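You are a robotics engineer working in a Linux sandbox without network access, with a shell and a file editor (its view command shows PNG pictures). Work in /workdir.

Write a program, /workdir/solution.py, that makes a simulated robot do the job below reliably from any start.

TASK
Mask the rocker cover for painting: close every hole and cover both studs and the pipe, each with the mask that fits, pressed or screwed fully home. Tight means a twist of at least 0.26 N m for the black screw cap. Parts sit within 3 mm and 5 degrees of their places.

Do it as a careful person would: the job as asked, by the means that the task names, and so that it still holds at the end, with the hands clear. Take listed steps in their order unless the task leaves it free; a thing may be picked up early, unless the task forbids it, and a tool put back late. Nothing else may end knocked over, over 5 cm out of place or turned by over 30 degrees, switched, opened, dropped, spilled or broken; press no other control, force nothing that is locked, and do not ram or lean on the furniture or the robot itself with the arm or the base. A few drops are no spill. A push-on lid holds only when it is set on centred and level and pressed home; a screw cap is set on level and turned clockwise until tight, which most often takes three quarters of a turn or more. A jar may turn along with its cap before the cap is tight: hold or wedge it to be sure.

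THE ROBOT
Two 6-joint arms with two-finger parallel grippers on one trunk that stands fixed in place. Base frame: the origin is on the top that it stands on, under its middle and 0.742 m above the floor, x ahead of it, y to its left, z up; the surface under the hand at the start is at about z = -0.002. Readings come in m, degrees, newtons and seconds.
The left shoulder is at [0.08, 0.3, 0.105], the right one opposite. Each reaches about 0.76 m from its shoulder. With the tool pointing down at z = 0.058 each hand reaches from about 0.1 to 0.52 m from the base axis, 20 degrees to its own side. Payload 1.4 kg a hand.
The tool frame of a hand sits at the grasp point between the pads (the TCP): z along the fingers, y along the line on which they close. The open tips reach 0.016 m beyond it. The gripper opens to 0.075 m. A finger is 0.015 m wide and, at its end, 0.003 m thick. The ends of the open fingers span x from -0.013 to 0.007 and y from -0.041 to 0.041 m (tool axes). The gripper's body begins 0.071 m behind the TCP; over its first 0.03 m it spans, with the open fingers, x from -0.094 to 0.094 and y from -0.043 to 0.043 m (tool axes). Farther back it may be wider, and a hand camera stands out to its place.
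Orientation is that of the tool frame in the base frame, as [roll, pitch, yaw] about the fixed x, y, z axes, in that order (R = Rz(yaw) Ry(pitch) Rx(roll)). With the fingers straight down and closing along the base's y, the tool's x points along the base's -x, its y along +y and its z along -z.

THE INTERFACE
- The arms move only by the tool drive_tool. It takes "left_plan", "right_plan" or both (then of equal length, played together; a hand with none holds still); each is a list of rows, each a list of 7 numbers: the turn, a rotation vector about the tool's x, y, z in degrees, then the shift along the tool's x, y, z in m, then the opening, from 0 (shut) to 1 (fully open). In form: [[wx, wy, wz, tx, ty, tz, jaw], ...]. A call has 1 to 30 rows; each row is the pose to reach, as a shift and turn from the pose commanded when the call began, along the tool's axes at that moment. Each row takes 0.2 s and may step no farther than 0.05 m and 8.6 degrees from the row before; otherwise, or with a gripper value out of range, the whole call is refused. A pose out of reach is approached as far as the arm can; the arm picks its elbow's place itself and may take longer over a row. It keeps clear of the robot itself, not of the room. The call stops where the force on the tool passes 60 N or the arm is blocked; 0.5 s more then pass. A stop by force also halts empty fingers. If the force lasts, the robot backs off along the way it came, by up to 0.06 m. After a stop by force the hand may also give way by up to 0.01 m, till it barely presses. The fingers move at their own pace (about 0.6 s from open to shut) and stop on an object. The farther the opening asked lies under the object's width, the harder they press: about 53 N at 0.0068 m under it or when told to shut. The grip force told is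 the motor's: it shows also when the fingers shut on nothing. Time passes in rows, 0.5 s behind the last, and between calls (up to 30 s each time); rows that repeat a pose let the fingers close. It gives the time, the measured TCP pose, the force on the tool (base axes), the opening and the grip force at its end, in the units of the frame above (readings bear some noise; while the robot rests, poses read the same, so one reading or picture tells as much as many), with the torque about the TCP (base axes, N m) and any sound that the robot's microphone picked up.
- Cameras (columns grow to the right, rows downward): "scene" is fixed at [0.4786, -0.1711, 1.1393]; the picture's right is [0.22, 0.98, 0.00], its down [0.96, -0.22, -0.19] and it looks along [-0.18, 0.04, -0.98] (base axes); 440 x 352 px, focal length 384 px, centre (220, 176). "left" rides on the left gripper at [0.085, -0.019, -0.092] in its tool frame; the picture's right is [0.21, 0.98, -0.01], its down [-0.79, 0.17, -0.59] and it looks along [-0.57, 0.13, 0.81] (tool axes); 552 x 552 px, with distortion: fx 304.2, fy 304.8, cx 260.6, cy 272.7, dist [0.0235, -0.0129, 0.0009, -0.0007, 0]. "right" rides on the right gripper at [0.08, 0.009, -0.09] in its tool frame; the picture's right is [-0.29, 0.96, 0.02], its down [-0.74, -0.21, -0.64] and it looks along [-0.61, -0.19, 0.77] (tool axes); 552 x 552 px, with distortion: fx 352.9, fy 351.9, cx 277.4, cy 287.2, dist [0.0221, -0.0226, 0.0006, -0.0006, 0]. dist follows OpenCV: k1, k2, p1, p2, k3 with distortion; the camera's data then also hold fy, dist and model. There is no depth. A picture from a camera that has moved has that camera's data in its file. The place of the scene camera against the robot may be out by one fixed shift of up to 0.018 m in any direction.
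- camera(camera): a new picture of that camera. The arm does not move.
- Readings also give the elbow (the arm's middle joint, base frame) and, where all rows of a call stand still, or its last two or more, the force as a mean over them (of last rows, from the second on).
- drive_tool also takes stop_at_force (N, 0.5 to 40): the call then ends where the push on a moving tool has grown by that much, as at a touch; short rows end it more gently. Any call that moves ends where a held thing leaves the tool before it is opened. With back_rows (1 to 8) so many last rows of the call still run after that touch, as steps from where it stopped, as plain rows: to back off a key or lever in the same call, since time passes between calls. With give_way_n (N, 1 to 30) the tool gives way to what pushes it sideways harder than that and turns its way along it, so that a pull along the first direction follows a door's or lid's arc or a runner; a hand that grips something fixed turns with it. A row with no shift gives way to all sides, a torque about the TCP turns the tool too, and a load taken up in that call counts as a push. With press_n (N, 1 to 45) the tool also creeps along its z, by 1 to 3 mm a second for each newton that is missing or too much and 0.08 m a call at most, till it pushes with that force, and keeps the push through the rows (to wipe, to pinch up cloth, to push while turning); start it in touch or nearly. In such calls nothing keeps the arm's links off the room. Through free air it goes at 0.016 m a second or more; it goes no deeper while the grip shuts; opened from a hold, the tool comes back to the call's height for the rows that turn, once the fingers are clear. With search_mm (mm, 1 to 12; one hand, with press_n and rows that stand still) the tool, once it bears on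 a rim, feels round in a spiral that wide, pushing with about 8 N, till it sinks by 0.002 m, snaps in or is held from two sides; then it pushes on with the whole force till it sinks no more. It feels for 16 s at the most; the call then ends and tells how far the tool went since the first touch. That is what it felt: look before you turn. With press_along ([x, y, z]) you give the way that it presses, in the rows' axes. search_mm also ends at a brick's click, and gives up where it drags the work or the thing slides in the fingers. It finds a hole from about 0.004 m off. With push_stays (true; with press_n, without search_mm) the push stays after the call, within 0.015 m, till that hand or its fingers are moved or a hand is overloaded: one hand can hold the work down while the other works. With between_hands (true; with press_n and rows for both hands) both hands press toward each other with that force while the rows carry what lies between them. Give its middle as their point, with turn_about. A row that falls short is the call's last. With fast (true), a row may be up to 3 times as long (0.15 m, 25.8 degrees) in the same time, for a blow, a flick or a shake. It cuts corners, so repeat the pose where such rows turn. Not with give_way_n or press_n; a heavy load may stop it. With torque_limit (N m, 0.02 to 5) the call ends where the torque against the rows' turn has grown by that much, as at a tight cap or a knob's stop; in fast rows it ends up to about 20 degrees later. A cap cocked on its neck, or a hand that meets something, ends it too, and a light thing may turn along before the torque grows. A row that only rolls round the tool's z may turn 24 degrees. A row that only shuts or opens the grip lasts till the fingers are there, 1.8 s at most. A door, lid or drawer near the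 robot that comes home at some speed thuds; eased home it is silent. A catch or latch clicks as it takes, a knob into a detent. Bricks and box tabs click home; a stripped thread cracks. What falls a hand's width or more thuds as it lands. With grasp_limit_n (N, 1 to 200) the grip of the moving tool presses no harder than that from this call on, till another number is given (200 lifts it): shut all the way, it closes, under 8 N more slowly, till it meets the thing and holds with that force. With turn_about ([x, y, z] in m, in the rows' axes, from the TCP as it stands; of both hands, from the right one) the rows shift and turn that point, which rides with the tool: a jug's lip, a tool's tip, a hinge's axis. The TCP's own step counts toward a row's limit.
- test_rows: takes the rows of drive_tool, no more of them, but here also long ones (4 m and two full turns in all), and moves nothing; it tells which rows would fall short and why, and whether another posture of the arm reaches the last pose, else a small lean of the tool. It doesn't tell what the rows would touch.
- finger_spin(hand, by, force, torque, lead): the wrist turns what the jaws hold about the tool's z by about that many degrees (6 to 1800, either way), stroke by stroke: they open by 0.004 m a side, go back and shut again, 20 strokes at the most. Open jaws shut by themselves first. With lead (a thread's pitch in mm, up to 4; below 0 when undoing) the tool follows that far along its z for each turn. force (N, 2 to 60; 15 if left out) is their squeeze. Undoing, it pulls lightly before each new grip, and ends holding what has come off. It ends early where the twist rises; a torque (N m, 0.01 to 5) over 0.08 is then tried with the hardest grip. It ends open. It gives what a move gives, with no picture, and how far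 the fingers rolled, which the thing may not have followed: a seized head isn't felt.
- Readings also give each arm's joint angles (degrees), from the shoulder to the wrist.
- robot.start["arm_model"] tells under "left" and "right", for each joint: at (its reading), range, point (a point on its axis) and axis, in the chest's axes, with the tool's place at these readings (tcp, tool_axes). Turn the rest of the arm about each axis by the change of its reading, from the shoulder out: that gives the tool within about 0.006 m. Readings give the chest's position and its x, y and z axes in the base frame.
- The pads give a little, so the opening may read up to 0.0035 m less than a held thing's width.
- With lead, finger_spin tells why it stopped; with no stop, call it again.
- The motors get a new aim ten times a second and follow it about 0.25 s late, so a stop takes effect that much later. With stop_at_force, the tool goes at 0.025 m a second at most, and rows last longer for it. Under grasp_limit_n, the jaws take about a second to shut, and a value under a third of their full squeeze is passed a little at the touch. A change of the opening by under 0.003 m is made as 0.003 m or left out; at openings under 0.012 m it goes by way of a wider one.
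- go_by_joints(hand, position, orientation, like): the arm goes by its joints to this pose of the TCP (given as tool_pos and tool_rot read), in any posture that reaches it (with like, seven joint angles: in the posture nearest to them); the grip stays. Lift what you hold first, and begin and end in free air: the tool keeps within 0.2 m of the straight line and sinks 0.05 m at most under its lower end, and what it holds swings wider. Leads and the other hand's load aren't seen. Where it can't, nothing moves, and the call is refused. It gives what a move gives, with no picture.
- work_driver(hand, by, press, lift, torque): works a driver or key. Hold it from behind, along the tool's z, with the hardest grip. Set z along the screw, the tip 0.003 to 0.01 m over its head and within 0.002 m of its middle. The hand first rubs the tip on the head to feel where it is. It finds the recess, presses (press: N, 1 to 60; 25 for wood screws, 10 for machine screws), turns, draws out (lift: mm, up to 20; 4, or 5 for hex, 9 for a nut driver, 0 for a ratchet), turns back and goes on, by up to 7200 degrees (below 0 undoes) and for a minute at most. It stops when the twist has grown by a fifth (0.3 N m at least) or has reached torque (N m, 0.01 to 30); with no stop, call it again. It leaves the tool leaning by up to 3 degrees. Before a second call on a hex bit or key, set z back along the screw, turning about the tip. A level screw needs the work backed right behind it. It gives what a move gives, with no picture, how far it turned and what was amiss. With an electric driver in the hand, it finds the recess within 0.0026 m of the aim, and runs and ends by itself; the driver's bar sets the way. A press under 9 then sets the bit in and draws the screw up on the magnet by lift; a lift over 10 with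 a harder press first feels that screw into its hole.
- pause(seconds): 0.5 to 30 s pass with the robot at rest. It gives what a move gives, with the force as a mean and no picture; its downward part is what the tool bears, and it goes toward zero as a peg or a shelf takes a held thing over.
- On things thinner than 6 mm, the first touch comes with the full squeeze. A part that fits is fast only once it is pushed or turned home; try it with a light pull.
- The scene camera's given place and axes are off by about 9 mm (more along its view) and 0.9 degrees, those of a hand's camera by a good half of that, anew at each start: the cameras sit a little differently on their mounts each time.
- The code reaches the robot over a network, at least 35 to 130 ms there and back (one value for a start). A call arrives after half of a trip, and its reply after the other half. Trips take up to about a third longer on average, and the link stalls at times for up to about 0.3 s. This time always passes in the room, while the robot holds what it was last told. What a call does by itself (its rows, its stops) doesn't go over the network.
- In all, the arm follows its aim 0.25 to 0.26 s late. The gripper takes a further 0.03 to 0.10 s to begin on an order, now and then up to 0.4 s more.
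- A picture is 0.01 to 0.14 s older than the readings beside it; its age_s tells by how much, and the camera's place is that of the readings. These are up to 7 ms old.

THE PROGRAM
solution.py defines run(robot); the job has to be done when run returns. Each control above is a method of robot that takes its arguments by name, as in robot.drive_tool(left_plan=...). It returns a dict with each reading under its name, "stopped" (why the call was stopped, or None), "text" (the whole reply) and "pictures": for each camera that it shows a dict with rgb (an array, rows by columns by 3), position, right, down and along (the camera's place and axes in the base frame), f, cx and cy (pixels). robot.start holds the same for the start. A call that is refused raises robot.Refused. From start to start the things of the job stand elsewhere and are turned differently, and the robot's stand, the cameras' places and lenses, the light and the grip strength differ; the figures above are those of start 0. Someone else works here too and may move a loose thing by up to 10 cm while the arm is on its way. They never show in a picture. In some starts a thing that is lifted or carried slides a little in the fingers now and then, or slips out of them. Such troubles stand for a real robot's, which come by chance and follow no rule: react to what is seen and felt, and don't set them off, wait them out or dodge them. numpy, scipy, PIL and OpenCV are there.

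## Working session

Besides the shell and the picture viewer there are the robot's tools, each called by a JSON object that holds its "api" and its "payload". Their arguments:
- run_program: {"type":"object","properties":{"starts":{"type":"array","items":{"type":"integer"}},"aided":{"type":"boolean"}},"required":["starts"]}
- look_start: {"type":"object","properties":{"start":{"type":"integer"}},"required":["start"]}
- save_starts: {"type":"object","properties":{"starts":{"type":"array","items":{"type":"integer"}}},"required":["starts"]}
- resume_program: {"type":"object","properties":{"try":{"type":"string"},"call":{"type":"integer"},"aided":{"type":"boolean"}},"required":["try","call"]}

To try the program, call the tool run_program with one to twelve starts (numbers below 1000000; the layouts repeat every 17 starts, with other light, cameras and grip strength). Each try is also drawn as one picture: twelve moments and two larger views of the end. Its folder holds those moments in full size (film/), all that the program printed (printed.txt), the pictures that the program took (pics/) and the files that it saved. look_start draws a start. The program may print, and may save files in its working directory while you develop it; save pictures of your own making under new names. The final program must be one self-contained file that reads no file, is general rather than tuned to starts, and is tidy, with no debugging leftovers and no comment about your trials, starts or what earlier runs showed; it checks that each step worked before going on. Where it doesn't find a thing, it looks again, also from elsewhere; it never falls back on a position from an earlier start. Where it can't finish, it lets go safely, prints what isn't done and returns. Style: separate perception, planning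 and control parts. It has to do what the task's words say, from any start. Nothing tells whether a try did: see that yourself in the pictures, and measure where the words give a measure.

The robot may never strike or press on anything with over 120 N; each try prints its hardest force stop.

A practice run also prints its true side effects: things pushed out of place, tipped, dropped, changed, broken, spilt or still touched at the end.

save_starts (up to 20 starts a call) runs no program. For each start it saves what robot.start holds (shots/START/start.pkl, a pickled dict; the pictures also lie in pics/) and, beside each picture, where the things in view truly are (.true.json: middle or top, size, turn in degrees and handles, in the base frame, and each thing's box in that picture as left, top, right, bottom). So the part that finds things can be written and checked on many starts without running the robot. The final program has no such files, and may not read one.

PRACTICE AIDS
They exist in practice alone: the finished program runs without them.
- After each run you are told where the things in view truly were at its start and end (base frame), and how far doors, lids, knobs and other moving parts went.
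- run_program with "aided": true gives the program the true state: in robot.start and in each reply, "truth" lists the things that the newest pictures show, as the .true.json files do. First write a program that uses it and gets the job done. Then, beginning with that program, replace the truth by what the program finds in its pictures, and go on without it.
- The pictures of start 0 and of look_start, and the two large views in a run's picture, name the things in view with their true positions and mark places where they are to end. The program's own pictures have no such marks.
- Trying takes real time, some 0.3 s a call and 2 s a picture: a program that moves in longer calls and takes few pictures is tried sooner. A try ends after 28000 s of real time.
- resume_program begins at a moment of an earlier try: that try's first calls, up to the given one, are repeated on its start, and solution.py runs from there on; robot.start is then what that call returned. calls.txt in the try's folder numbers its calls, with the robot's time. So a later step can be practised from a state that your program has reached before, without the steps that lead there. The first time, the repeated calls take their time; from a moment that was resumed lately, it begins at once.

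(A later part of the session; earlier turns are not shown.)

```bash
cd /workdir && cat src/10_models.py src/20_views.py
```

```text
# ======================================================================================
# Models of the things and of the robot (figures in millimetres at nominal size)
# ======================================================================================

def lathe(*rings, x=0.0, count=24):
    """Corners of a convex round solid, from (radius, height) pairs."""
    return MM * np.vstack([np.c_[circle(r, count) + [x, 0], np.full(count, z)] for r, z in rings])


def bar(length, width, low, high, bevel):
    """Corners of a block with bevelled edges."""
    x, y = length / 2, width / 2
    corners = [(x - bevel, y - bevel, high)]
    corners += [(x - a, y - b, z) for z in (low, high - bevel) for a, b in ((bevel, 0), (0, bevel))]
    return MM * np.vstack([np.array(corners) * [a, b, 1] for a in (-1, 1) for b in (-1, 1)])


# Dark openings as x, y, height above the bench and radius.
COVER_HOLES = MM * np.array(
    [(x, 0, 56, 11.7) for x in (-120, -40, 40, 120)]
    + [(-80, 39, 65, 13.7), (70, 40, 53.3, 8.8), (94, 40, 53.3, 2.7), (150, 40, 77, 4.8)]
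    + [(x, y, 53, 3.9) for x in (-140, 140) for y in (-81, 81)])
BOARD_HOLES = MM * np.array([(-48, 57, 22, 11.7), (8, 57, 22, 11.7), (-48, 0, 22, 3.9), (-4, 0, 22, 3.9),
                             (-11, -54, 22, 13.7), (-27, -54, 22, 8.8)])
BRASS = ((150, 40, 66), (-214, 0, 9), (214, 0, 9))


# A mask is gripped across its top, across its foot, or lengthwise by both ends.
TOP, FOOT, ENDS = range(3)


@dataclass(frozen=True)
class Hold:
    """A place to grip a mask: its middle, and the width across it for each closing direction."""
    middle: np.ndarray
    widths: tuple
    part: int


@dataclass(frozen=True, eq=False)
class Kind:
    """A kind of mask. Its frame has the origin at the leading end and z toward the handle."""
    name: str
    colour: str
    plug: list
    head: list
    holds: tuple
    depth: float
    is_round: bool = True
    is_keyed: bool = False
    is_screwed: bool = False

    @property
    def solids(self):
        return self.plug + self.head

    @property
    def points(self):
        return np.vstack(self.solids)

    @property
    def height(self):
        return self.points[:, 2].max()

    @property
    def width(self):
        return 2 * norm(self.points[:, :2]).max()

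    @property
    def middle(self):
        return UP * self.height / 2

    @property
    def tip(self):
        """Middle of the end that meets the seat first."""
        return self.solids[0].mean(0) * [1, 1, 0]

    @property
    def radius(self):
        return norm(self.points - self.middle).max()

    @property
    def balls(self):
        return np.array([(*self.middle, self.radius)])

    @property
    def area(self):
        """Rough area of its outline from a slanting view."""
        slanted = apply(turn("x", 45 * DEG), self.points)[:, :2].astype(np.float32)
        return 0.9 * cv2.contourArea(cv2.convexHull(slanted))

    def scaled(self, scale):
        holds = tuple(Hold(hold.middle * scale, tuple((spin, width * scale) for spin, width in hold.widths),
                           hold.part) for hold in self.holds)
        plug, head = ([solid * scale for solid in solids] for solids in (self.plug, self.head))
        return replace(self, plug=plug, head=head, holds=holds, depth=self.depth * scale)


def round_hold(height, width, part, x=0.0):
    return Hold(MM * np.array([x, 0, height]), tuple((a * DEG, width * MM) for a in range(0, 360, 10)), part)


def bar_hold(height, length, width):
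    widths = tuple((a * DEG, (length if a % 180 else width) * MM) for a in range(0, 360, 90))
    return Hold(MM * height * UP, widths, TOP)


def sensor_plate(low, high):
    return np.vstack([lathe((radius, low), (radius, high), x=end * (26 - radius)) + [0, side * (14 - radius) * MM, 0]
                      for end, radius in ((-1, 7), (1, 12.4)) for side in (-1, 1)])


# The wide holes are closed first, so that nothing small can fall into them.
KINDS = (
    Kind("black screw cap", "black", [lathe((12.8, 0), (12.8, 10))], [lathe((20.5, 10), (20.5, 16)), bar(37, 11, 16, 31, 1.5)],
         (bar_hold(24.5, 37, 11), round_hold(2, 26, FOOT)), 10 * MM, is_round=False, is_screwed=True),
    Kind("blue bung", "blue", [lathe((9.3, 0), (11.4, 16))], [lathe((16, 16), (16, 19)), lathe((7.5, 19), (7.5, 34), (6.5, 35))],
         (round_hold(27.5, 15, TOP), round_hold(7.5, 21, FOOT)), 16 * MM),
    Kind("orange sensor mask", "warm", [lathe((7.5, 0), (8.3, 1.5), (8.3, 13), x=-10), lathe((2, 6), (2.3, 13), x=14, count=8)],
         [sensor_plate(13, 17), bar(30, 12, 17, 32, 1.5)],
         (bar_hold(25.5, 30, 12), round_hold(5, 16.6, FOOT, x=-10)), 13 * MM, is_round=False, is_keyed=True),
    Kind("red pipe cap", "warm", [], [lathe((10.5, 0), (10.5, 25), (8.5, 27))],
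         (round_hold(19, 21, TOP), round_hold(5, 21, FOOT)), 21 * MM),
    Kind("green stud cap", "green", [], [lathe((6.5, 0), (6.5, 20), (4.5, 22))],
         (round_hold(16, 13, TOP), round_hold(3, 13, FOOT)), 18 * MM),
    Kind("yellow bung", "yellow", [lathe((2.9, 0), (3.75, 6.5), (3.9, 14))], [lathe((8.5, 14), (8.5, 16.8)), lathe((6, 16.8), (6, 33))],
         (round_hold(25.5, 12, TOP), round_hold(6, 7.5, FOOT)), 14 * MM),
)

# For each of these kinds, the mouths of its seats on the cover.
SEATS = (
    [(-80, 39, 65)],
    [(x, 0, 56) for x in (-120, -40, 40, 120)],
    [(80, 40, 53.3)],
    [(150, 40, 77)],
    [(-80, -42, 73.5), (80, -42, 73.5)],
    [(x, y, 53) for x in (-140, 140) for y in (-81, 81)],
)

ARM_ROOTS = {"left": shift(0.06, 0.3, 0.105), "right": shift(0.06, -0.3, 0.105)}
INWARD = {"left": -1.0, "right": 1.0}
FINGER_APEX = MM * np.array([5.0, 1.6, 16.0])
PAD_MIDDLE = MM * np.array([1.0, 0.0, 10.0])

# Sections of a finger: z, lowest x, highest x and thickness.
FINGER_SECTIONS = MM * np.array([(16, -3, 6, 3), (0, -19, 7, 6), (-22, -43, 7, 11), (-50, -90, 7, 27)])


def stand_blocks(bases):
    """The arms' base plates and feet, and the trunk between them."""
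    trunk = np.mean([base[:3, 3] for base in bases], 0) - [0.065, 0, 0]
    return ([block(base, 0.04, 0.105, 0.02) for base in bases] + [column(base[:3, 3], 0.05, 0.11) for base in bases]
            + [column(trunk, 0.052, 0.07), column(trunk, 0.03, 1.0)])


def gripper_solids(opening):
    """Convex solids of the fingers and the gripper's body in the tool frame."""
    rings = [np.array([(x, y, z) for x in (low, high) for y in (opening / 2, opening / 2 + thickness)])
             for z, low, high, thickness in FINGER_SECTIONS]
    body = MM * np.array(list(itertools.product((-94, 9), (-60, 60), (-85, -50))))
    return [np.vstack(pair) * [1, side, 1] for pair in zip(rings, rings[1:]) for side in (-1, 1)] + [body]


def hand_balls(opening, eye):
    """Balls (x, y, z, radius) that fill the hand, in the tool frame; `eye` is its camera's place."""
    balls = []
    for z in MM * np.array([14.5, 10, 5, -1, -8, -16, -25, -35, -45]):
        low, high, thickness = (np.interp(-z, -FINGER_SECTIONS[:, 0], column) for column in FINGER_SECTIONS.T[1:])
        radius = thickness / 2
        for x in np.linspace(low + radius, high - radius, 2 if z > 0 else 3):
            balls += [(x, side * (opening / 2 + radius), z, radius) for side in (-1, 1)]
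    balls += [MM * np.array([x, y, -68, 23]) for x in (-80, -44, -8) for y in (-32, 0, 32)]
    balls += [MM * np.array(ball) for ball in ((-44, 0, -110, 38), (-44, 0, -160, 44), (10, 0, -100, 18), (45, 0, -100, 18))]
    return np.array(balls + [(*(eye + [8 * MM, 0, -8 * MM]), 30 * MM)])


# ======================================================================================
# Perception: pictures, holes and calibration
# ======================================================================================

def reported_pose(picture):
    u, _, v = np.linalg.svd(np.c_[picture["right"], picture["down"], picture["along"]])
    pose = shift(*picture["position"])
    pose[:3, :3] = u @ v
    return pose


def sample(image, pixels):
    """Image values at a grid of pixel positions."""
    return cv2.remap(image, pixels.astype(np.float32), None, cv2.INTER_CUBIC, borderMode=cv2.BORDER_REPLICATE)


class View:
    """A picture with its lens and its camera's pose in the world."""

    def __init__(self, picture):
        self.rgb = np.ascontiguousarray(picture["rgb"], np.uint8)
        self.size = np.array(self.rgb.shape[1::-1])
        self.focal = np.array([picture["f"], picture.get("fy", picture["f"])], float)
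        self.centre = np.array([picture["cx"], picture["cy"]]) - 0.5
        self.distortion = np.array(picture.get("dist", np.zeros(5)), float)
        self.pose = reported_pose(picture)
        self.hidden = np.zeros(self.rgb.shape[:2], np.uint8)
        self.slack, self.doubt = 1.5 * MM, 3 * MM
        self.grey = np.array([0.05, 0.05, 9.0])

    @property
    def eye(self):
        return self.pose[:3, 3]

    def to_pixels(self, local):
        """Pixels of points given in the camera's frame."""
        depth = np.maximum(local[..., 2], 1e-3)
        x, y = local[..., 0] / depth, local[..., 1] / depth
        k1, k2, p1, p2, k3 = self.distortion
        r = np.minimum(x * x + y * y, 2.0)
        gain = 1 + r * (k1 + r * (k2 + r * k3)) + 2 * np.clip(p1 * y + p2 * x, -0.01, 0.01)
        return np.stack([x * gain + p2 * r, y * gain + p1 * r], -1) * self.focal + self.centre

    def project(self, points):
        return self.to_pixels((points - self.eye) @ self.pose[:3, :3])

    def to_local(self, pixels):
        """Lines of sight in the camera's frame, with a depth of one."""
        flat = (pixels - self.centre) / self.focal
        if flat.size:
            flat = cv2.undistortPoints(flat.reshape(-1, 1, 2), np.eye(3), self.distortion).reshape(pixels.shape)
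        return np.concatenate([flat, np.ones(pixels.shape[:-1] + (1,))], -1)

    def rays(self, pixels):
        return unit(self.to_local(pixels)) @ self.pose[:3, :3].T

    def on_level(self, pixels, height):
        """Where the pixels' lines of sight pass a height."""
        rays = self.rays(pixels)
        return self.eye + rays * ((height - self.eye[2]) / np.minimum(rays[..., 2], -1e-3))[..., None]

    def distances_from(self, point):
        """For each pixel, how far its line of sight passes from a point."""
        grid = np.stack(np.meshgrid(*(np.linspace(1.5, size - 2.5, size // 4) for size in self.size)), -1)
        coarse = norm(self.eye + self.rays(grid) * norm(point - self.eye) - point)
        return cv2.resize(coarse.astype(np.float32), tuple(self.size.tolist()))

    def hide(self, solids, border):
        """Mark the pixels behind these convex solids as telling nothing."""
        for solid in solids:
            hull = cv2.convexHull(np.clip(self.project(solid), -5000, 5000).round().astype(np.int32))
            cv2.fillConvexPoly(self.hidden, hull, 1)
            cv2.polylines(self.hidden, [hull], True, 1, 2 * border + 1)

    def shows(self, pixels, border=2):
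        inside = ((pixels >= border) & (pixels <= self.size - 1 - border)).all(-1)
        index = np.clip(pixels.round(), 0, self.size - 1).astype(int)
        return inside & (self.hidden[index[..., 1], index[..., 0]] == 0)


def ellipse_points(ellipse, count=32):
    """Points round an OpenCV ellipse and their outward normals."""
    centre, axes, angle = ellipse
    ring, rotation = circle(0.5, count), turn("z", angle * DEG)[:2, :2].T
    return ring * axes @ rotation + centre, unit(ring * axes[::-1] @ rotation)


def ellipse_misfit(ellipse, points):
    centre, axes, angle = ellipse
    local = (points - centre) @ turn("z", angle * DEG)[:2, :2] * 2 / axes
    return np.std((norm(local) - 1) * norm(local) / (norm(local * 2 / axes) + 1e-9))


def peak_places(values):
    """Place of each row's maximum, to a fraction of a step."""
    rows, best = np.arange(len(values)), np.clip(values.argmax(1), 1, values.shape[1] - 2)
    before, at, after = (values[rows, best + step] for step in (-1, 0, 1))
    return best + 0.5 * np.clip((before - after) / np.minimum(before - 2 * at + after, -1e-6), -2, 2)


def trace_rim(grey, ellipse):
    """Quality, ellipse and rim pixels of the dark hole near an ellipse; None if there is none."""
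    steps = np.arange(-3, 3.1, 0.5)
    for _ in range(2):
        points, normals = ellipse_points(ellipse)
        profiles = sample(grey, points[:, None] + normals[:, None] * steps[:, None])
        rise = profiles[:, 2:] - profiles[:, :-2]
        rim = points + normals * (steps[1] + 0.5 * peak_places(rise))[:, None]
        ellipse = cv2.fitEllipse(rim.astype(np.float32))
        if not ellipse[1][0] > 1.5:
            return None
    misfit = ellipse_misfit(ellipse, rim)
    inner, outer = np.median(sample(grey, np.array([0.4 * rim + 0.6 * rim.mean(0), rim + 2 * normals])), 1)
    if misfit < 0.25 + 0.004 * ellipse[1][1] and np.percentile(rise.max(1), 10) > 2 and inner < 0.6 * outer:
        return np.median(rise.max(1)) / (misfit + 0.15), ellipse, rim
    return None


def find_rims(view):
    """Rim pixels (holes x 32 x 2) of all that looks like a dark round hole."""
    grey = cv2.GaussianBlur(view.rgb.astype(np.float32).mean(2), (0, 0), 0.7)
    found = []
    for level in np.geomspace(12, 170, 11):
        for contour in cv2.findContours((grey < level).astype(np.uint8), cv2.RETR_LIST, cv2.CHAIN_APPROX_NONE)[0]:
            if 8 <= len(contour) <= 450 and cv2.contourArea(contour, True) <= 0:
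                centre, (short, long), angle = ellipse = cv2.fitEllipse(contour)
                if 1.5 < short and long < 3.5 * short and ellipse_misfit(ellipse, contour[:, 0]) < 0.3 + 0.03 * short:
                    found.append(trace_rim(grey, (centre, (short + 1, long + 1), angle)))
    kept = []
    for _, (centre, (short, _), _), rim in sorted(filter(None, found), key=lambda hole: -hole[0]):
        apart = all(norm(other.mean(0) - centre) > 0.4 * max(short, width) for width, other in kept)
        if apart and view.shows(rim).all():
            kept.append((short, rim))
    return np.array([rim for _, rim in kept]).reshape(-1, 32, 2)


def rims_on_levels(view, rims, holes):
    """Centres (rims x holes x 3) of the rims at each hole's height, and whether their sizes suit."""
    points = view.on_level(rims[:, None], holes[None, :, 2, None])
    middle = points.mean(2)
    flat = (points - middle[:, :, None])[..., :2]
    moments = np.swapaxes(flat, 2, 3) @ flat + 1e-12 * np.eye(2)
    offset = np.linalg.solve(moments, np.swapaxes(flat, 2, 3) @ (norm(flat) ** 2 / 2)[..., None])[..., 0]
    radii = norm(flat - offset[:, :, None])
    middle[..., :2] += offset
    pixel = norm(middle - view.eye) / view.focal[0]
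    suits = np.abs(radii.mean(2) - holes[:, 3]) < 0.2 * holes[:, 3] + 0.3 * pixel
    return middle, suits & (radii.std(2) < 0.1 * holes[:, 3] + 0.2 * pixel) & (pixel < 10 * MM)


def match_pattern(view, rims, holes, gate, stretch):
    """Placings of a hole pattern, best first: pose, and for each hole its rim's index or -1."""
    if len(rims) < 2:
        return []
    centres, suits = rims_on_levels(view, rims, holes)
    rim_of, hole_of = np.nonzero(suits)
    seen, model = centres[suits][:, :2] @ [1, 1j], holes[hole_of, :2] @ [1, 1j]
    placings = {}
    for a, b in itertools.combinations(range(len(seen)), 2):
        if abs(model[b] - model[a]) < 30 * MM:
            continue
        factor = (seen[b] - seen[a]) / (model[b] - model[a])
        if abs(abs(factor) - 1) > stretch:
            continue
        misses = np.abs(seen[a] + factor * (model - model[a]) - seen) / gate
        near = misses < 1
        yaw = np.angle(np.vdot(model[near] - model[near].mean(), seen[near]))
        origin = seen[near].mean() - np.exp(1j * yaw) * model[near].mean()
        pairing = np.full(len(holes), -1)
        pairing[hole_of[near]] = rim_of[near]
        score = np.sum(1 - 0.5 * misses[near] ** 2)
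        if score > placings.get(tuple(pairing), [0])[0]:
            placings[tuple(pairing)] = score, shift(origin.real, origin.imag) @ turn("z", yaw), pairing
    return [placing[1:] for placing in sorted(placings.values(), key=lambda placing: -placing[0])]


def minimise(residuals, start, rounds):
    """Gauss-Newton with soft outlier weights; `residuals` takes a batch of parameter vectors."""
    values, probes = np.array(start, float), 1e-4 * np.eye(len(start) + 1, len(start), -1)
    for _ in range(rounds):
        batch = residuals(values + probes)
        weights = (1 + (batch[0] / 3) ** 2) ** -0.25
        slopes = (batch[1:] - batch[0]) / 1e-4 * weights
        values -= np.linalg.solve(slopes @ slopes.T, slopes @ (batch[0] * weights))
    return values


def hole_misses(cameras, points, sights):
    """Differences between the holes as predicted and as seen, on the plane at unit depth."""
    local = (points - cameras[..., None, :3, 3]) @ cameras[..., :3, :3]
    misses = np.nan_to_num(local[..., :2] / local[..., 2:] - sights)
    return misses.reshape(misses.shape[:-2] + (-1,))


def sight_holes(view, rims, holes, pairing, spread):
    """Correct the view's pose, known to `spread`, by the holes (in the world) that it shows.

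    Returns their lines of sight, with NaN for the holes that are not seen."""
    given, rows = view.pose, np.arange(len(holes))
    correction = np.zeros(6)
    for gate in (4.0, 2.0, 1.5):
        centres = rims_on_levels(view, rims, holes)[0][pairing, rows]
        local = apply(inverse(view.pose), centres)
        sights = np.where(pairing[:, None] < 0, np.nan, local[:, :2] / local[:, 2:])

        def residuals(batch):
            misses = hole_misses(given @ to_pose(batch * spread), holes[:, :3], sights)
            return np.c_[misses * view.focal[0] / PIXEL_NOISE, batch]

        correction = minimise(residuals, correction, 4)
        view.pose = given @ to_pose(correction * spread)
        centres, suits = rims_on_levels(view, rims, holes)
        misses = np.where(suits, norm(view.project(centres) - view.project(holes[:, :3])), np.inf)
        pairing = np.where(misses.min(0) < gate, misses.argmin(0), -1)
    return np.where(pairing[:, None] < 0, np.nan, sights)


def pose_spread(millimetres, degrees):
    return np.repeat([millimetres * MM, degrees * DEG], 3)


PIXEL_NOISE = 0.3


class ArmModel:
    """Where tool and camera truly are at given joint readings.

    The errors, in units of their spread, are those of the root's pose, the joints' zeros,
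    their sag under gravity, their backlash and the camera's mount."""

    USUAL = np.r_[np.zeros(12), np.array([0, 0.05, 0.3, 0.6, 0.6, 0]) * DEG, np.zeros(12)]
    SPREAD = np.r_[np.full(3, 15 * MM), np.array([0.7, 1, 2]) * DEG, np.array([0.5, 1, 1, 3, 2, 2.5]) * DEG,
                   np.array([1, 0.05, 0.2, 0.5, 0.5, 1]) * DEG, np.full(6, 0.15 * DEG), pose_spread(5, 0.8)]

    def __init__(self, root, mount):
        self.root, self.given_mount = root, mount
        self.errors = np.zeros(len(self.SPREAD))

    def split(self, errors):
        values = self.USUAL + self.SPREAD * (self.errors if errors is None else errors)
        return np.split(values, 5, -1)

    def base(self, errors=None):
        return self.root @ to_pose(self.split(errors)[0])

    def mount(self, errors=None):
        return self.given_mount @ to_pose(self.split(errors)[4])

    def true_joints(self, q, lead=0.0, errors=None):
        """`lead` is how far the commanded angles lie beyond the readings."""
        _, zeros, sag, backlash, _ = self.split(errors)
        return q + zeros + sag * gravity_torques(q) + backlash * np.tanh(lead / 0.003)

    def tool(self, q, lead=0.0, errors=None):
        return self.base(errors) @ forward(self.true_joints(q, lead, errors))

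    def joints(self, tool, lead=0.0):
        """Joint readings at which the tool truly has these poses."""
        q = true = solve_joints(inverse(self.base()) @ tool)
        for _ in range(3):
            q = q + true - self.true_joints(q, lead)
        return q


class Calibration:
    """Fits both arms' errors, and the size of the things, to all views of the cover's holes."""

    VIEW_SPREAD = pose_spread(0.3, 0.08)
    SCALE_SPREAD = 0.03

    def __init__(self, models, cover, scale):
        self.models, self.cover, self.scale = models, cover, scale
        self.records = {hand: [] for hand in models}
        self.fingertips = {}

    @property
    def holes(self):
        return np.c_[apply(self.cover, COVER_HOLES[:, :3] * self.scale), COVER_HOLES[:, 3] * self.scale]

    def add_view(self, hand, q, lead, view, sights):
        twists = np.r_[np.zeros((1, 6)), np.diag(self.VIEW_SPREAD)]
        misses = hole_misses(view.pose @ to_pose(twists), self.holes[:, :3], sights)
        slopes = misses[1:] - misses[0]
        covariance = slopes.T @ slopes + np.eye(sights.size) * (PIXEL_NOISE / view.focal[0]) ** 2
        self.records[hand].append((q, lead, sights, inverse(np.linalg.cholesky(covariance))))

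    def arm_residuals(self, hand, errors, scales):
        model, parts = self.models[hand], [errors]
        if self.records[hand]:
            q, lead, sights, whiten = map(np.array, zip(*self.records[hand]))
            cameras = model.tool(q, lead, errors[:, None]) @ model.mount(errors[:, None])
            points = apply(self.cover, COVER_HOLES[:, :3] * scales[:, None, None, None])
            parts.append((whiten @ hole_misses(cameras, points, sights)[..., None]).reshape(len(errors), -1))
        if hand in self.fingertips:
            parts.append(hole_misses(model.mount(errors), *self.fingertips[hand]) / 0.003)
        return np.hstack(parts)

    def fit_all(self):
        def residuals(batch):
            scales = self.scale + self.SCALE_SPREAD * batch[:, 0]
            arms = zip(HANDS, np.split(batch[:, 1:], 2, 1))
            return np.hstack([batch[:, :1]] + [self.arm_residuals(hand, errors, scales) for hand, errors in arms])

        values = minimise(residuals, np.concatenate([[0]] + [self.models[hand].errors for hand in HANDS]), 8)
        self.scale += self.SCALE_SPREAD * values[0]
        for hand, errors in zip(HANDS, np.split(values[1:], 2)):
            self.models[hand].errors = errors

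    def fit_arm(self, hand):
        model = self.models[hand]
        model.errors = minimise(lambda batch: self.arm_residuals(hand, batch, np.array([self.scale])), model.errors, 3)


def find_fingertips(views, expected):
    """Pixels of the two fingertips, from views in which only the background differs."""
    grey = np.percentile([view.rgb.mean(2) / np.median(view.rgb[:150].mean(2)) for view in views], 60, axis=0)
    dark = cv2.GaussianBlur(grey, (0, 0), 0.7) < 0.68
    labels = cv2.connectedComponents(dark.astype(np.uint8))[1]
    pixels = np.argwhere(dark & (np.bincount(labels.ravel())[labels] > 3000))[:, ::-1].astype(float)
    tips = []
    for tip, behind in expected:
        near = pixels[norm(pixels - tip) < 70]
        if len(near) < 50:
            return None
        reach = near @ unit(tip - behind)
        tips.append(near[reach > reach.max() - 1.5].mean(0))
    return np.array(tips)
```

```bash
cd /workdir && cat src/30_planning.py src/35_grasps.py
```

```text
# ======================================================================================
# Planning
# ======================================================================================

class Setback(Exception):
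    """A step could not be planned or did not work."""


class Barred(Setback):
    """There is no way to a posture; a new plan will avoid it."""


def link_balls(model, q):
    """Balls that fill upper arm and forearm."""
    frames = link_frames(model.true_joints(q))
    links = [np.array([(0, 0, z, 45 * MM) for z in np.linspace(*span, 5)]) for span in ((0.13, UPPER_ARM), (0.05, FOREARM))]
    return np.concatenate([moved_balls(model.base() @ frame, link) for frame, link in zip(frames, links)], -2)


@dataclass
class Space:
    """The room as one arm meets it: blocks, the other arm's and its load's balls, barred postures."""
    model: ArmModel
    blocks: list
    other: np.ndarray
    load: np.ndarray
    barred: list

    def bar_cost(self, q):
        return sum((8 * np.exp(-(norm((q - each) * [1, 1, 1, 1, 1, 0.5]) / (16 * DEG)) ** 2) for each in self.barred), 0 * q[..., 0])

    def hand(self, opening):
        return np.vstack([hand_balls(opening, self.model.mount()[:3, 3]), self.load])

    def balls(self, q, opening):
        return np.concatenate([moved_balls(self.model.tool(q), self.hand(opening)), link_balls(self.model, q)], -2)

    def clearance(self, q, opening):
        """Least free gap round the arm in each of these postures."""
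        if not len(q):
            return np.zeros(0)
        balls = self.balls(q, opening)
        gaps = (free_distance(self.blocks, balls) - balls[..., 3]).min(-1)
        gaps = np.minimum(gaps, ball_gaps(balls[:, :-10], balls[:, -10:-5]))
        return np.minimum(gaps, ball_gaps(balls, self.other)) if len(self.other) else gaps

    def routes(self, start, goal, opening, random):
        """Series of postures that lead from start to goal through free air, best first."""
        ends = self.clearance(np.array([start, goal]), opening) - 2 * MM

        def shortfall(postures):
            legs = [np.linspace(a, b, 2 + int(np.abs(b - a).max() / (2.5 * DEG))) for a, b in zip(postures, postures[1:])]
            path = np.vstack(legs)
            run = np.r_[0, np.cumsum(norm(np.diff(forward(path)[:, :3, 3], axis=0)))]
            wanted = np.minimum(np.minimum(ends[0] + 0.15 * run, ends[1] + 0.15 * (run[-1] - run)), ROUTE_MARGIN)
            return (wanted - self.clearance(path, opening)).max()

        def detours():
            yield []
            for lift, shares in itertools.product((5, 10, 18, 30, 45), ((0.5,), (0.2, 0.8), (0.0, 1.0))):
                yield [start + (goal - start) * share - np.array([0, 0.7, 0.7, 0, 0, 0]) * lift * DEG for share in shares]
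            for _ in range(60):
                yield [end + random.normal([0, -15, -15, 0, 0, 0], 20) * DEG for end in (start, goal)]

        narrow = []
        for detour in detours():
            detour = [np.clip(q, np.maximum(JOINT_LOW, [-3, -3, 0.55, -3, -3, -3]), JOINT_HIGH) for q in detour]
            lack = shortfall([start, *detour, goal])
            if lack <= 0:
                yield [*detour, goal]
            elif lack < ROUTE_MARGIN / 2:
                narrow.append((lack, [*detour, goal]))
        yield from (route for _, route in sorted(narrow, key=lambda entry: entry[0]))


ROUTE_MARGIN = 22 * MM
JOINT_MARGIN = 2.5 * DEG


def viewpoints(space, target, opening, random, distances, elevations, margin=25 * MM, count=1500):
    """Postures from which the hand's camera sees a point, clear of the fingers."""
    elevation, azimuth = random.uniform(*elevations, count) * DEG, random.uniform(0, 2 * np.pi, count)
    cameras = (shift(*target) @ turn("z", azimuth) @ turn("y", np.pi / 2 + elevation)
               @ shift(z=-random.uniform(*distances, count)) @ turn("z", random.uniform(0, 2 * np.pi, count))
               @ turn("y", random.uniform(-12, 12, count) * DEG) @ turn("x", -random.uniform(20, 27, count) * DEG))
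    q = space.model.joints(cameras @ inverse(space.model.mount()))
    others = np.array(space.blocks)[corner_distance(*block_distances(space.blocks, target)) > 0]
    q = q[(joint_room(q) > JOINT_MARGIN) & in_sight(others, cameras[:, :3, 3], target, 8 * MM)][:250]
    return q[space.clearance(q, opening) > margin]


def varied_tour(postures, start, count):
    """Some of the postures, as unlike each other as can be, in a short order."""
    chosen = []
    for _ in range(min(count, len(postures))):
        differences = (postures[:, None] - np.array(chosen or [postures.mean(0)])) * [2, 1, 1, 1, 1, 0.6]
        chosen.append(postures[norm(differences).min(1).argmax()])
    tour = [start]
    while chosen:
        tour.append(chosen.pop(norm(np.array(chosen) - tour[-1]).argmin()))
    return tour[1:]


FINGER_GAP = 7 * MM
APPROACH = 35 * MM
HOVER = 14 * MM
PRESS_FORCE = 48.0
SIDEWAYS = 52 * DEG
PITCHES = np.arange(-40, 141, 10) * DEG
YAWS = np.arange(0, 360, 10) * DEG


@dataclass
class Grasps:
    """Ways to grip a mask, with the tool's poses in the mask's frame. An index gives some or one."""
    pose: np.ndarray
    width: np.ndarray
    spin: np.ndarray
    pitch: np.ndarray
    part: np.ndarray
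    opening: np.ndarray
    cost: np.ndarray

    def __getitem__(self, index):
        return Grasps(*(values[index] for values in vars(self).values()))

    def priced(self, cost):
        """Those that stay possible with this further cost, cheapest first."""
        total = self.cost + cost
        return replace(self, cost=total)[np.argsort(total)[:np.isfinite(total).sum()]]


def grip_point(kind, hold, width, pitch):
    """Where the pads go: the hold's middle, or nearer the end if the fingers lean over a collar.

    None where there is no such place."""
    if pitch < 95 * DEG or not kind.plug:
        return hold.middle
    brim, gap = np.sqrt(kind.width ** 2 - width ** 2) / 2, np.abs(kind.head[0][:, 2] - hold.middle[2]).min()
    slide = max((6 * MM - brim * np.cos(pitch)) / np.sin(pitch) + 1 * MM - gap, 0)
    point = hold.middle + UP * (slide if hold.part == TOP else -slide)
    return point if 2 * MM < point[2] < kind.height - 2 * MM else None


def all_grasps(kind):
    """A positive pitch turns the mask's free end toward the hand's camera, where it shows well."""
    rows, pad = [], shift(*-PAD_MIDDLE)
    for hold in kind.holds:
        for (spin, width), pitch in itertools.product(hold.widths, PITCHES if hold.part == TOP else PITCHES[PITCHES > 0]):
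            point = grip_point(kind, hold, width, pitch)
            if point is not None:
                pose = shift(*point) @ turn("z", spin) @ turn("y", np.pi * (hold.part == TOP) - pitch) @ pad
                cost = (1.5 if pitch > 0 else 4) * pitch ** 2 if hold.part == TOP else 0.5 * (pitch - 80 * DEG) ** 2
                cost += 8 * max(pitch - 100 * DEG, 0) + (width > hold.widths[0][1])
                rows.append((pose, width, spin, pitch, hold.part, width + 2 * FINGER_GAP, cost))
    for spin, side in itertools.product(YAWS, (-1, 1)):
        pose = shift(*kind.middle + kind.tip) @ turn("z", spin) @ turn("x", side * np.pi / 2) @ pad
        rows.append((pose, kind.height, spin, 0.0, ENDS, kind.height + 2 * FINGER_GAP, 0.0))
    return Grasps(*map(np.array, zip(*rows)))


def posture_cost(q):
    """Low for postures with room in all joints and the tool near upright; infinite if out of reach."""
    room = joint_room(q)
    cost = 0.8 * np.exp(-np.maximum(room, 0) / (6 * DEG)) + 2 * (1 + np.cos(q[..., 1:4].sum(-1)) * np.cos(q[..., 4])) + 0.04 * q[..., 5] ** 2
    return np.where(room > JOINT_MARGIN, cost, np.inf)


def crowding_cost(gaps, least):
    """Grows as the gaps close, and steeply where the hand would brush past something."""
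    cost = 2.5 * np.exp(-np.maximum(gaps, 0) / (3 * MM)) + np.maximum(-gaps, 0) * 8 / MM
    return np.where(gaps > least, cost, np.inf)


def approach_cost(space, tools, starts, openings, least=0.5 * MM, limit=400):
    """Cost of moving straight from the starts to these tool poses; infinite where it can't be done."""
    q = space.model.joints(np.array([tools, starts]))
    cost = posture_cost(q).mean(0) + np.nan_to_num(space.bar_cost(q[1]))
    cost[np.argsort(cost)[limit:]] = np.inf
    openings = np.broadcast_to(openings, cost.shape)
    for opening in np.unique(openings):
        gaps = np.full(len(cost), 1.0)
        for share in (0.0, 0.3, 1.0):
            live = np.isfinite(cost) & (openings == opening) & (gaps > least)
            gaps[live] = np.minimum(gaps[live], space.clearance((q[0] + share * (q[1] - q[0]))[live], opening))
        cost += crowding_cost(gaps, least)
    return cost


def pick_grasps(space, kind, pose):
    """The grasps by which this arm can take a resting mask, drawn back where the fingertips would meet its floor."""
    grasps = all_grasps(kind)
    grasps = grasps[(pose @ grasps.pose)[:, 2, 2] < -0.6]
    across, along, ahead, height = (pose @ grasps.pose)[:, 2].T
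    end, low, high, thickness = FINGER_SECTIONS[0]
    tips = height + end * ahead + np.minimum(low * across, high * across) - np.abs(along) * (grasps.opening / 2 + thickness)
    lack = apply(pose, kind.points)[:, 2].min() + 2 * MM - tips
    grasps.pose = grasps.pose @ shift(z=np.clip(lack / ahead, -2.5 * MM, 0))
    tools = pose @ grasps.pose
    wide, narrow = (approach_cost(space, tools, tools @ shift(z=-APPROACH), grasps.opening - less, -4 * MM) for less in (0, FINGER_GAP))
    is_tight = narrow + 2.5 < wide
    return replace(grasps, opening=grasps.opening - FINGER_GAP * is_tight).priced(np.minimum(wide, narrow + 2.5))


def press_aim(q, point, force, sideways=(0, 0), twist=0.0):
    """Commanded angles at which the soft joints stay in posture q while a point of the tool presses down."""
    return q + np.r_[sideways, -force, 0, 0, twist] @ jacobian(q, point) / JOINT_STIFFNESS


def press_limit(q, point):
    """The hardest push that the arm can give in this posture."""
    forces = np.arange(PRESS_FORCE + 1)
    aims = q + np.outer(forces, press_aim(q, point, 1.0) - q)
    return np.max(forces[(joint_room(aims) > 0) & (np.abs(aims - q).max(1) < 27 * DEG)], initial=0)


def seating(space, seat, held, opening, near=None):
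    """Cost and home pose of the best way to seat a mask that sits at `held` in the tool frame."""
    homes = seat.home @ turn("z", YAWS[:1] if seat.kind.is_keyed and opening else YAWS)
    tools = homes @ inverse(held)
    q = space.model.joints(tools)
    cost = approach_cost(space, tools, shift(z=seat.kind.depth + HOVER) @ tools, opening, limit=20)
    for index in np.flatnonzero(np.isfinite(cost)):
        cost[index] += 0.12 * (PRESS_FORCE - press_limit(q[index], held[:3, 3]))
        cost[index] += 0.0 if near is None else 0.3 * norm(q[index] - near)
    return cost.min(), homes[cost.argmin()] if np.isfinite(cost.min()) else None


def seating_costs(space, seat, grasps):
    """Cost of seating a mask with each of these grasps."""
    costs = {}
    keys = list(zip(grasps.part, grasps.pitch, grasps.spin * (not seat.kind.is_round)))
    for index, key in enumerate(keys):
        if key[0] == TOP and key[1] < SIDEWAYS and key not in costs:
            costs[key] = seating(space, seat, inverse(grasps.pose[index]), grasps.width[index] + 2 * FINGER_GAP)[0]
    return np.array([costs.get(key, np.inf) for key in keys])


def pressing(space, seat, near):
    """Cost, tool pose and touching point of the best way to press a mask home with shut fingers."""
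    options = []
    for pitch in PITCHES[PITCHES < SIDEWAYS]:
        touch = np.array([np.interp(pitch, [-0.01, 0.01], FINGER_SECTIONS[0, 2:0:-1]), 0, FINGER_SECTIONS[0, 0]])
        held = shift(*touch) @ turn("y", pitch - np.pi) @ shift(z=-seat.kind.height)
        cost, home = seating(space, seat, held, 0.0, near)
        if home is not None:
            options.append((cost + pitch ** 2, shift(*0.7 * seat.home[:3, :3] @ seat.kind.tip) @ home @ inverse(held), touch))
    return min(options, key=lambda option: option[0], default=(np.inf, None, None))


def screwing(space, seat):
    """Tool pose at which to grip a screw cap, and how far to turn it so that it can be gripped again."""
    grasps = all_grasps(seat.kind)
    grasps = grasps[(grasps.part == TOP) & (np.abs(grasps.pitch) < 25 * DEG) & (grasps.width == grasps.width.min())]
    tools = seat.home @ turn("z", -YAWS) @ grasps.pose[:, None]
    flat = tools.reshape(-1, 4, 4)
    free = np.isfinite(approach_cost(space, flat, shift(z=12 * MM) @ flat, grasps.opening[0])).reshape(len(tools), -1)
    runs = np.cumprod([np.roll(free, -step, 1) for step in range(len(YAWS))], 0).sum(0) - 1
    strokes = [max((step for step in range(run + 1) if runs[:, step].max() >= 3), default=0) for run in runs[:, 0]]
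    best = np.argmax(np.minimum(strokes, 6) - 10 * np.abs(grasps.pitch) - 10 * np.equal(strokes, 0))
    return tools[best, 0], YAWS[strokes[best]], free.mean()


def meeting(giver, taker, held, width, grasps, random):
    """Pose in the air at which one arm can pass a mask to the other and the grasp to take it by, or None."""
    givers_hand = moved_balls(inverse(held), hand_balls(width + FINGER_GAP, giver.model.mount()[:3, 3]))
    takers_hand = hand_balls(grasps.opening.min(), taker.model.mount()[:3, 3])
    grasps = grasps.priced(2 * crowding_cost(ball_gaps(moved_balls(grasps.pose, takers_hand), givers_hand) - 2 * MM, 0.0))[:80]
    count = 1500
    places = random.uniform([0.2, -0.12, 0.1], [0.4, 0.12, 0.17], (count, 3))
    outward = np.arctan2(*(places - giver.model.base()[:3, 3]).T[1::-1])
    swing, lean, roll = random.uniform([-50, 10, -115], [50, 80, 115], (count, 3)).T * DEG
    tools = shift(*places.T) @ turn("z", outward) @ turn("y", np.pi - lean) @ turn("x", swing) @ turn("z", roll)
    giving = approach_cost(giver, tools, tools @ shift(z=-APPROACH), width + 2 * FINGER_GAP, 20 * MM, count) + 8 * places[:, 2]
    poses, giving = (tools @ held)[np.isfinite(giving)], giving[np.isfinite(giving)]
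    tools = poses[:, None] @ grasps.pose
    ends, starts = (taker.model.joints(tools @ shift(z=-back)) for back in (0, APPROACH))
    cost = giving[:, None] + grasps.cost + np.maximum(posture_cost(ends), posture_cost(starts)) + np.nan_to_num(taker.bar_cost(starts))
    for i, j in zip(*np.unravel_index(np.argsort(cost, axis=None)[:min(60, np.isfinite(cost).sum())], cost.shape)):
        beside = replace(taker, other=giver.balls(giver.model.joints(poses[i] @ inverse(held)), width))
        if beside.clearance(starts[i, j][None], grasps.opening[j]) > 10 * MM:
            return poses[i], grasps[j]
    return None


def grip_of(kind, held):
    """The part by which the fingers hold a mask, and the angle from its axis to theirs."""
    if abs(held[1, 2]) > 0.7:
        return ENDS, 0.0
    is_high = apply(inverse(held), PAD_MIDDLE[None])[0, 2] > kind.height / 2
    return TOP if is_high else FOOT, np.arctan2(-held[0, 2], -held[2, 2])


class Planner:
    """Chooses a mask's way to its seat: straight, from hand to hand, or by way of a better place."""

    HANDOVER_COST, RELAY_COST = 3.0, 14.0

    def __init__(self, cell):
        self.cell, self.bench = cell, cell.bench

    def seat_bias(self, arm, seat):
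        """Each arm leaves to the other the seats that lie on the other's side."""
        return 8 * INWARD[arm.hand] * (seat.point[1] - self.bench.cover[1, 3]) + seat.failures

    def finishing_costs(self, arm, kind, grasps, without=()):
        costs = [seating_costs(self.cell.space(arm, (seat, *without), alone=True), seat, grasps) + self.seat_bias(arm, seat)
                 for seat in self.bench.open_seats(kind, without)]
        return np.min([np.full(len(grasps.cost), np.inf), *costs], 0)

    def taking_grasps(self, arm, kind, part=TOP, without=()):
        grasps = all_grasps(kind)
        grasps = grasps[grasps.part == part]
        return grasps.priced(self.finishing_costs(arm, kind, grasps, without) if part == TOP else 0.0)

    def pick(self, kind, pose, without=()):
        """Cost, arm and grasp of the best way to take a mask at this pose."""
        options, passing = [], {}

        def passing_cost(taker):
            if taker not in passing:
                passing[taker] = np.min(self.taking_grasps(taker, kind, TOP, without).cost, initial=np.inf)
            return self.HANDOVER_COST + passing[taker]

        for arm in self.cell.arms:
            grasps = pick_grasps(self.cell.space(arm, without, alone=True), kind, pose)
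            if len(grasps.cost):
                further = self.finishing_costs(arm, kind, grasps, without)
                sideways = (grasps.part == TOP) & (grasps.pitch > SIDEWAYS)
                for is_passed, taker in ((grasps.part == FOOT, self.cell.other(arm)), (sideways, arm)):
                    if is_passed.any():
                        further[is_passed] = passing_cost(taker)
                grasp = grasps.priced(np.minimum(further, self.RELAY_COST))[0]
                options.append((grasp.cost, arm, grasp))
        return min(options, key=lambda option: option[0], default=(np.inf, None, None))

    def seat(self, arm):
        """Seat and home pose for the mask that the arm holds; the pose is None if it reaches none."""
        options = [(*seating(self.cell.space(arm, (seat,), alone=True), seat, arm.held, arm.width + 2 * FINGER_GAP, arm.q), seat)
                   for seat in self.bench.open_seats(arm.load)]
        _, home, seat = min(options, key=lambda option: option[0] + self.seat_bias(arm, option[2]), default=(0, None, None))
        return seat, home

    def handover(self, giver):
        """Where and how to pass on a mask that can't be seated as it is held, or None.

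        The other hand takes the free end: the top in order to seat it, or the foot in order to give it back."""
        kind, taker = giver.load, self.cell.other(giver)
        part = grip_of(kind, giver.held)[0]
        if part == ENDS or not len(self.taking_grasps(giver if part == TOP else taker, kind).cost):
            return None
        grasps = self.taking_grasps(taker, kind, FOOT if part == TOP else TOP)
        spaces = (self.cell.space(arm, alone=True) for arm in (giver, taker))
        return meeting(*spaces, giver.held, giver.opening, grasps, self.cell.random)

    def resting_place(self, arm, count=12000):
        """Tool pose at which to set the held mask down, upright or lying, so that it can be taken well."""
        kind, space, random = arm.load, self.cell.space(arm, alone=True), self.cell.random
        pitch = grip_of(kind, arm.held)[1]
        attitude = turn("y", np.pi - (pitch if abs(pitch) < SIDEWAYS else np.clip(pitch - np.sign(pitch) * np.pi / 2, -1, 1)))
        hand = moved_balls(attitude, space.hand(arm.width))
        height = max(-apply(attitude @ arm.held, kind.points)[:, 2].min(), 2 * MM - (hand[:, 2] - hand[:, 3]).min())
        spots = random.uniform([0.1, -0.6, 0.0], [0.55, 0.6, 0.0], (count, 3))
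        spots = spots[depth_among(self.bench.surfaces, spots) > 25 * MM]
        spots = spots[block_distances(space.blocks, spots)[0].min(1) > kind.radius + 18 * MM]
        tools = shift(*(spots + height * UP).T) @ turn("z", random.uniform(0, 2 * np.pi, len(spots))) @ attitude
        cost = approach_cost(space, tools, shift(z=APPROACH) @ tools, arm.width + 2 * FINGER_GAP, limit=count)
        tools, cost = tools[np.isfinite(cost)], cost[np.isfinite(cost)]
        if not len(tools):
            raise Setback("no place to set it down")
        handy = [np.argsort(cost + 25 * np.abs(norm((tools - each.model.base())[:, :2, 3]) - 0.3))[:3] for each in self.cell.arms]
        return tools[min(np.concatenate(handy), key=lambda index: cost[index] + min(self.pick(kind, tools[index] @ arm.held)[0], 50))]
```

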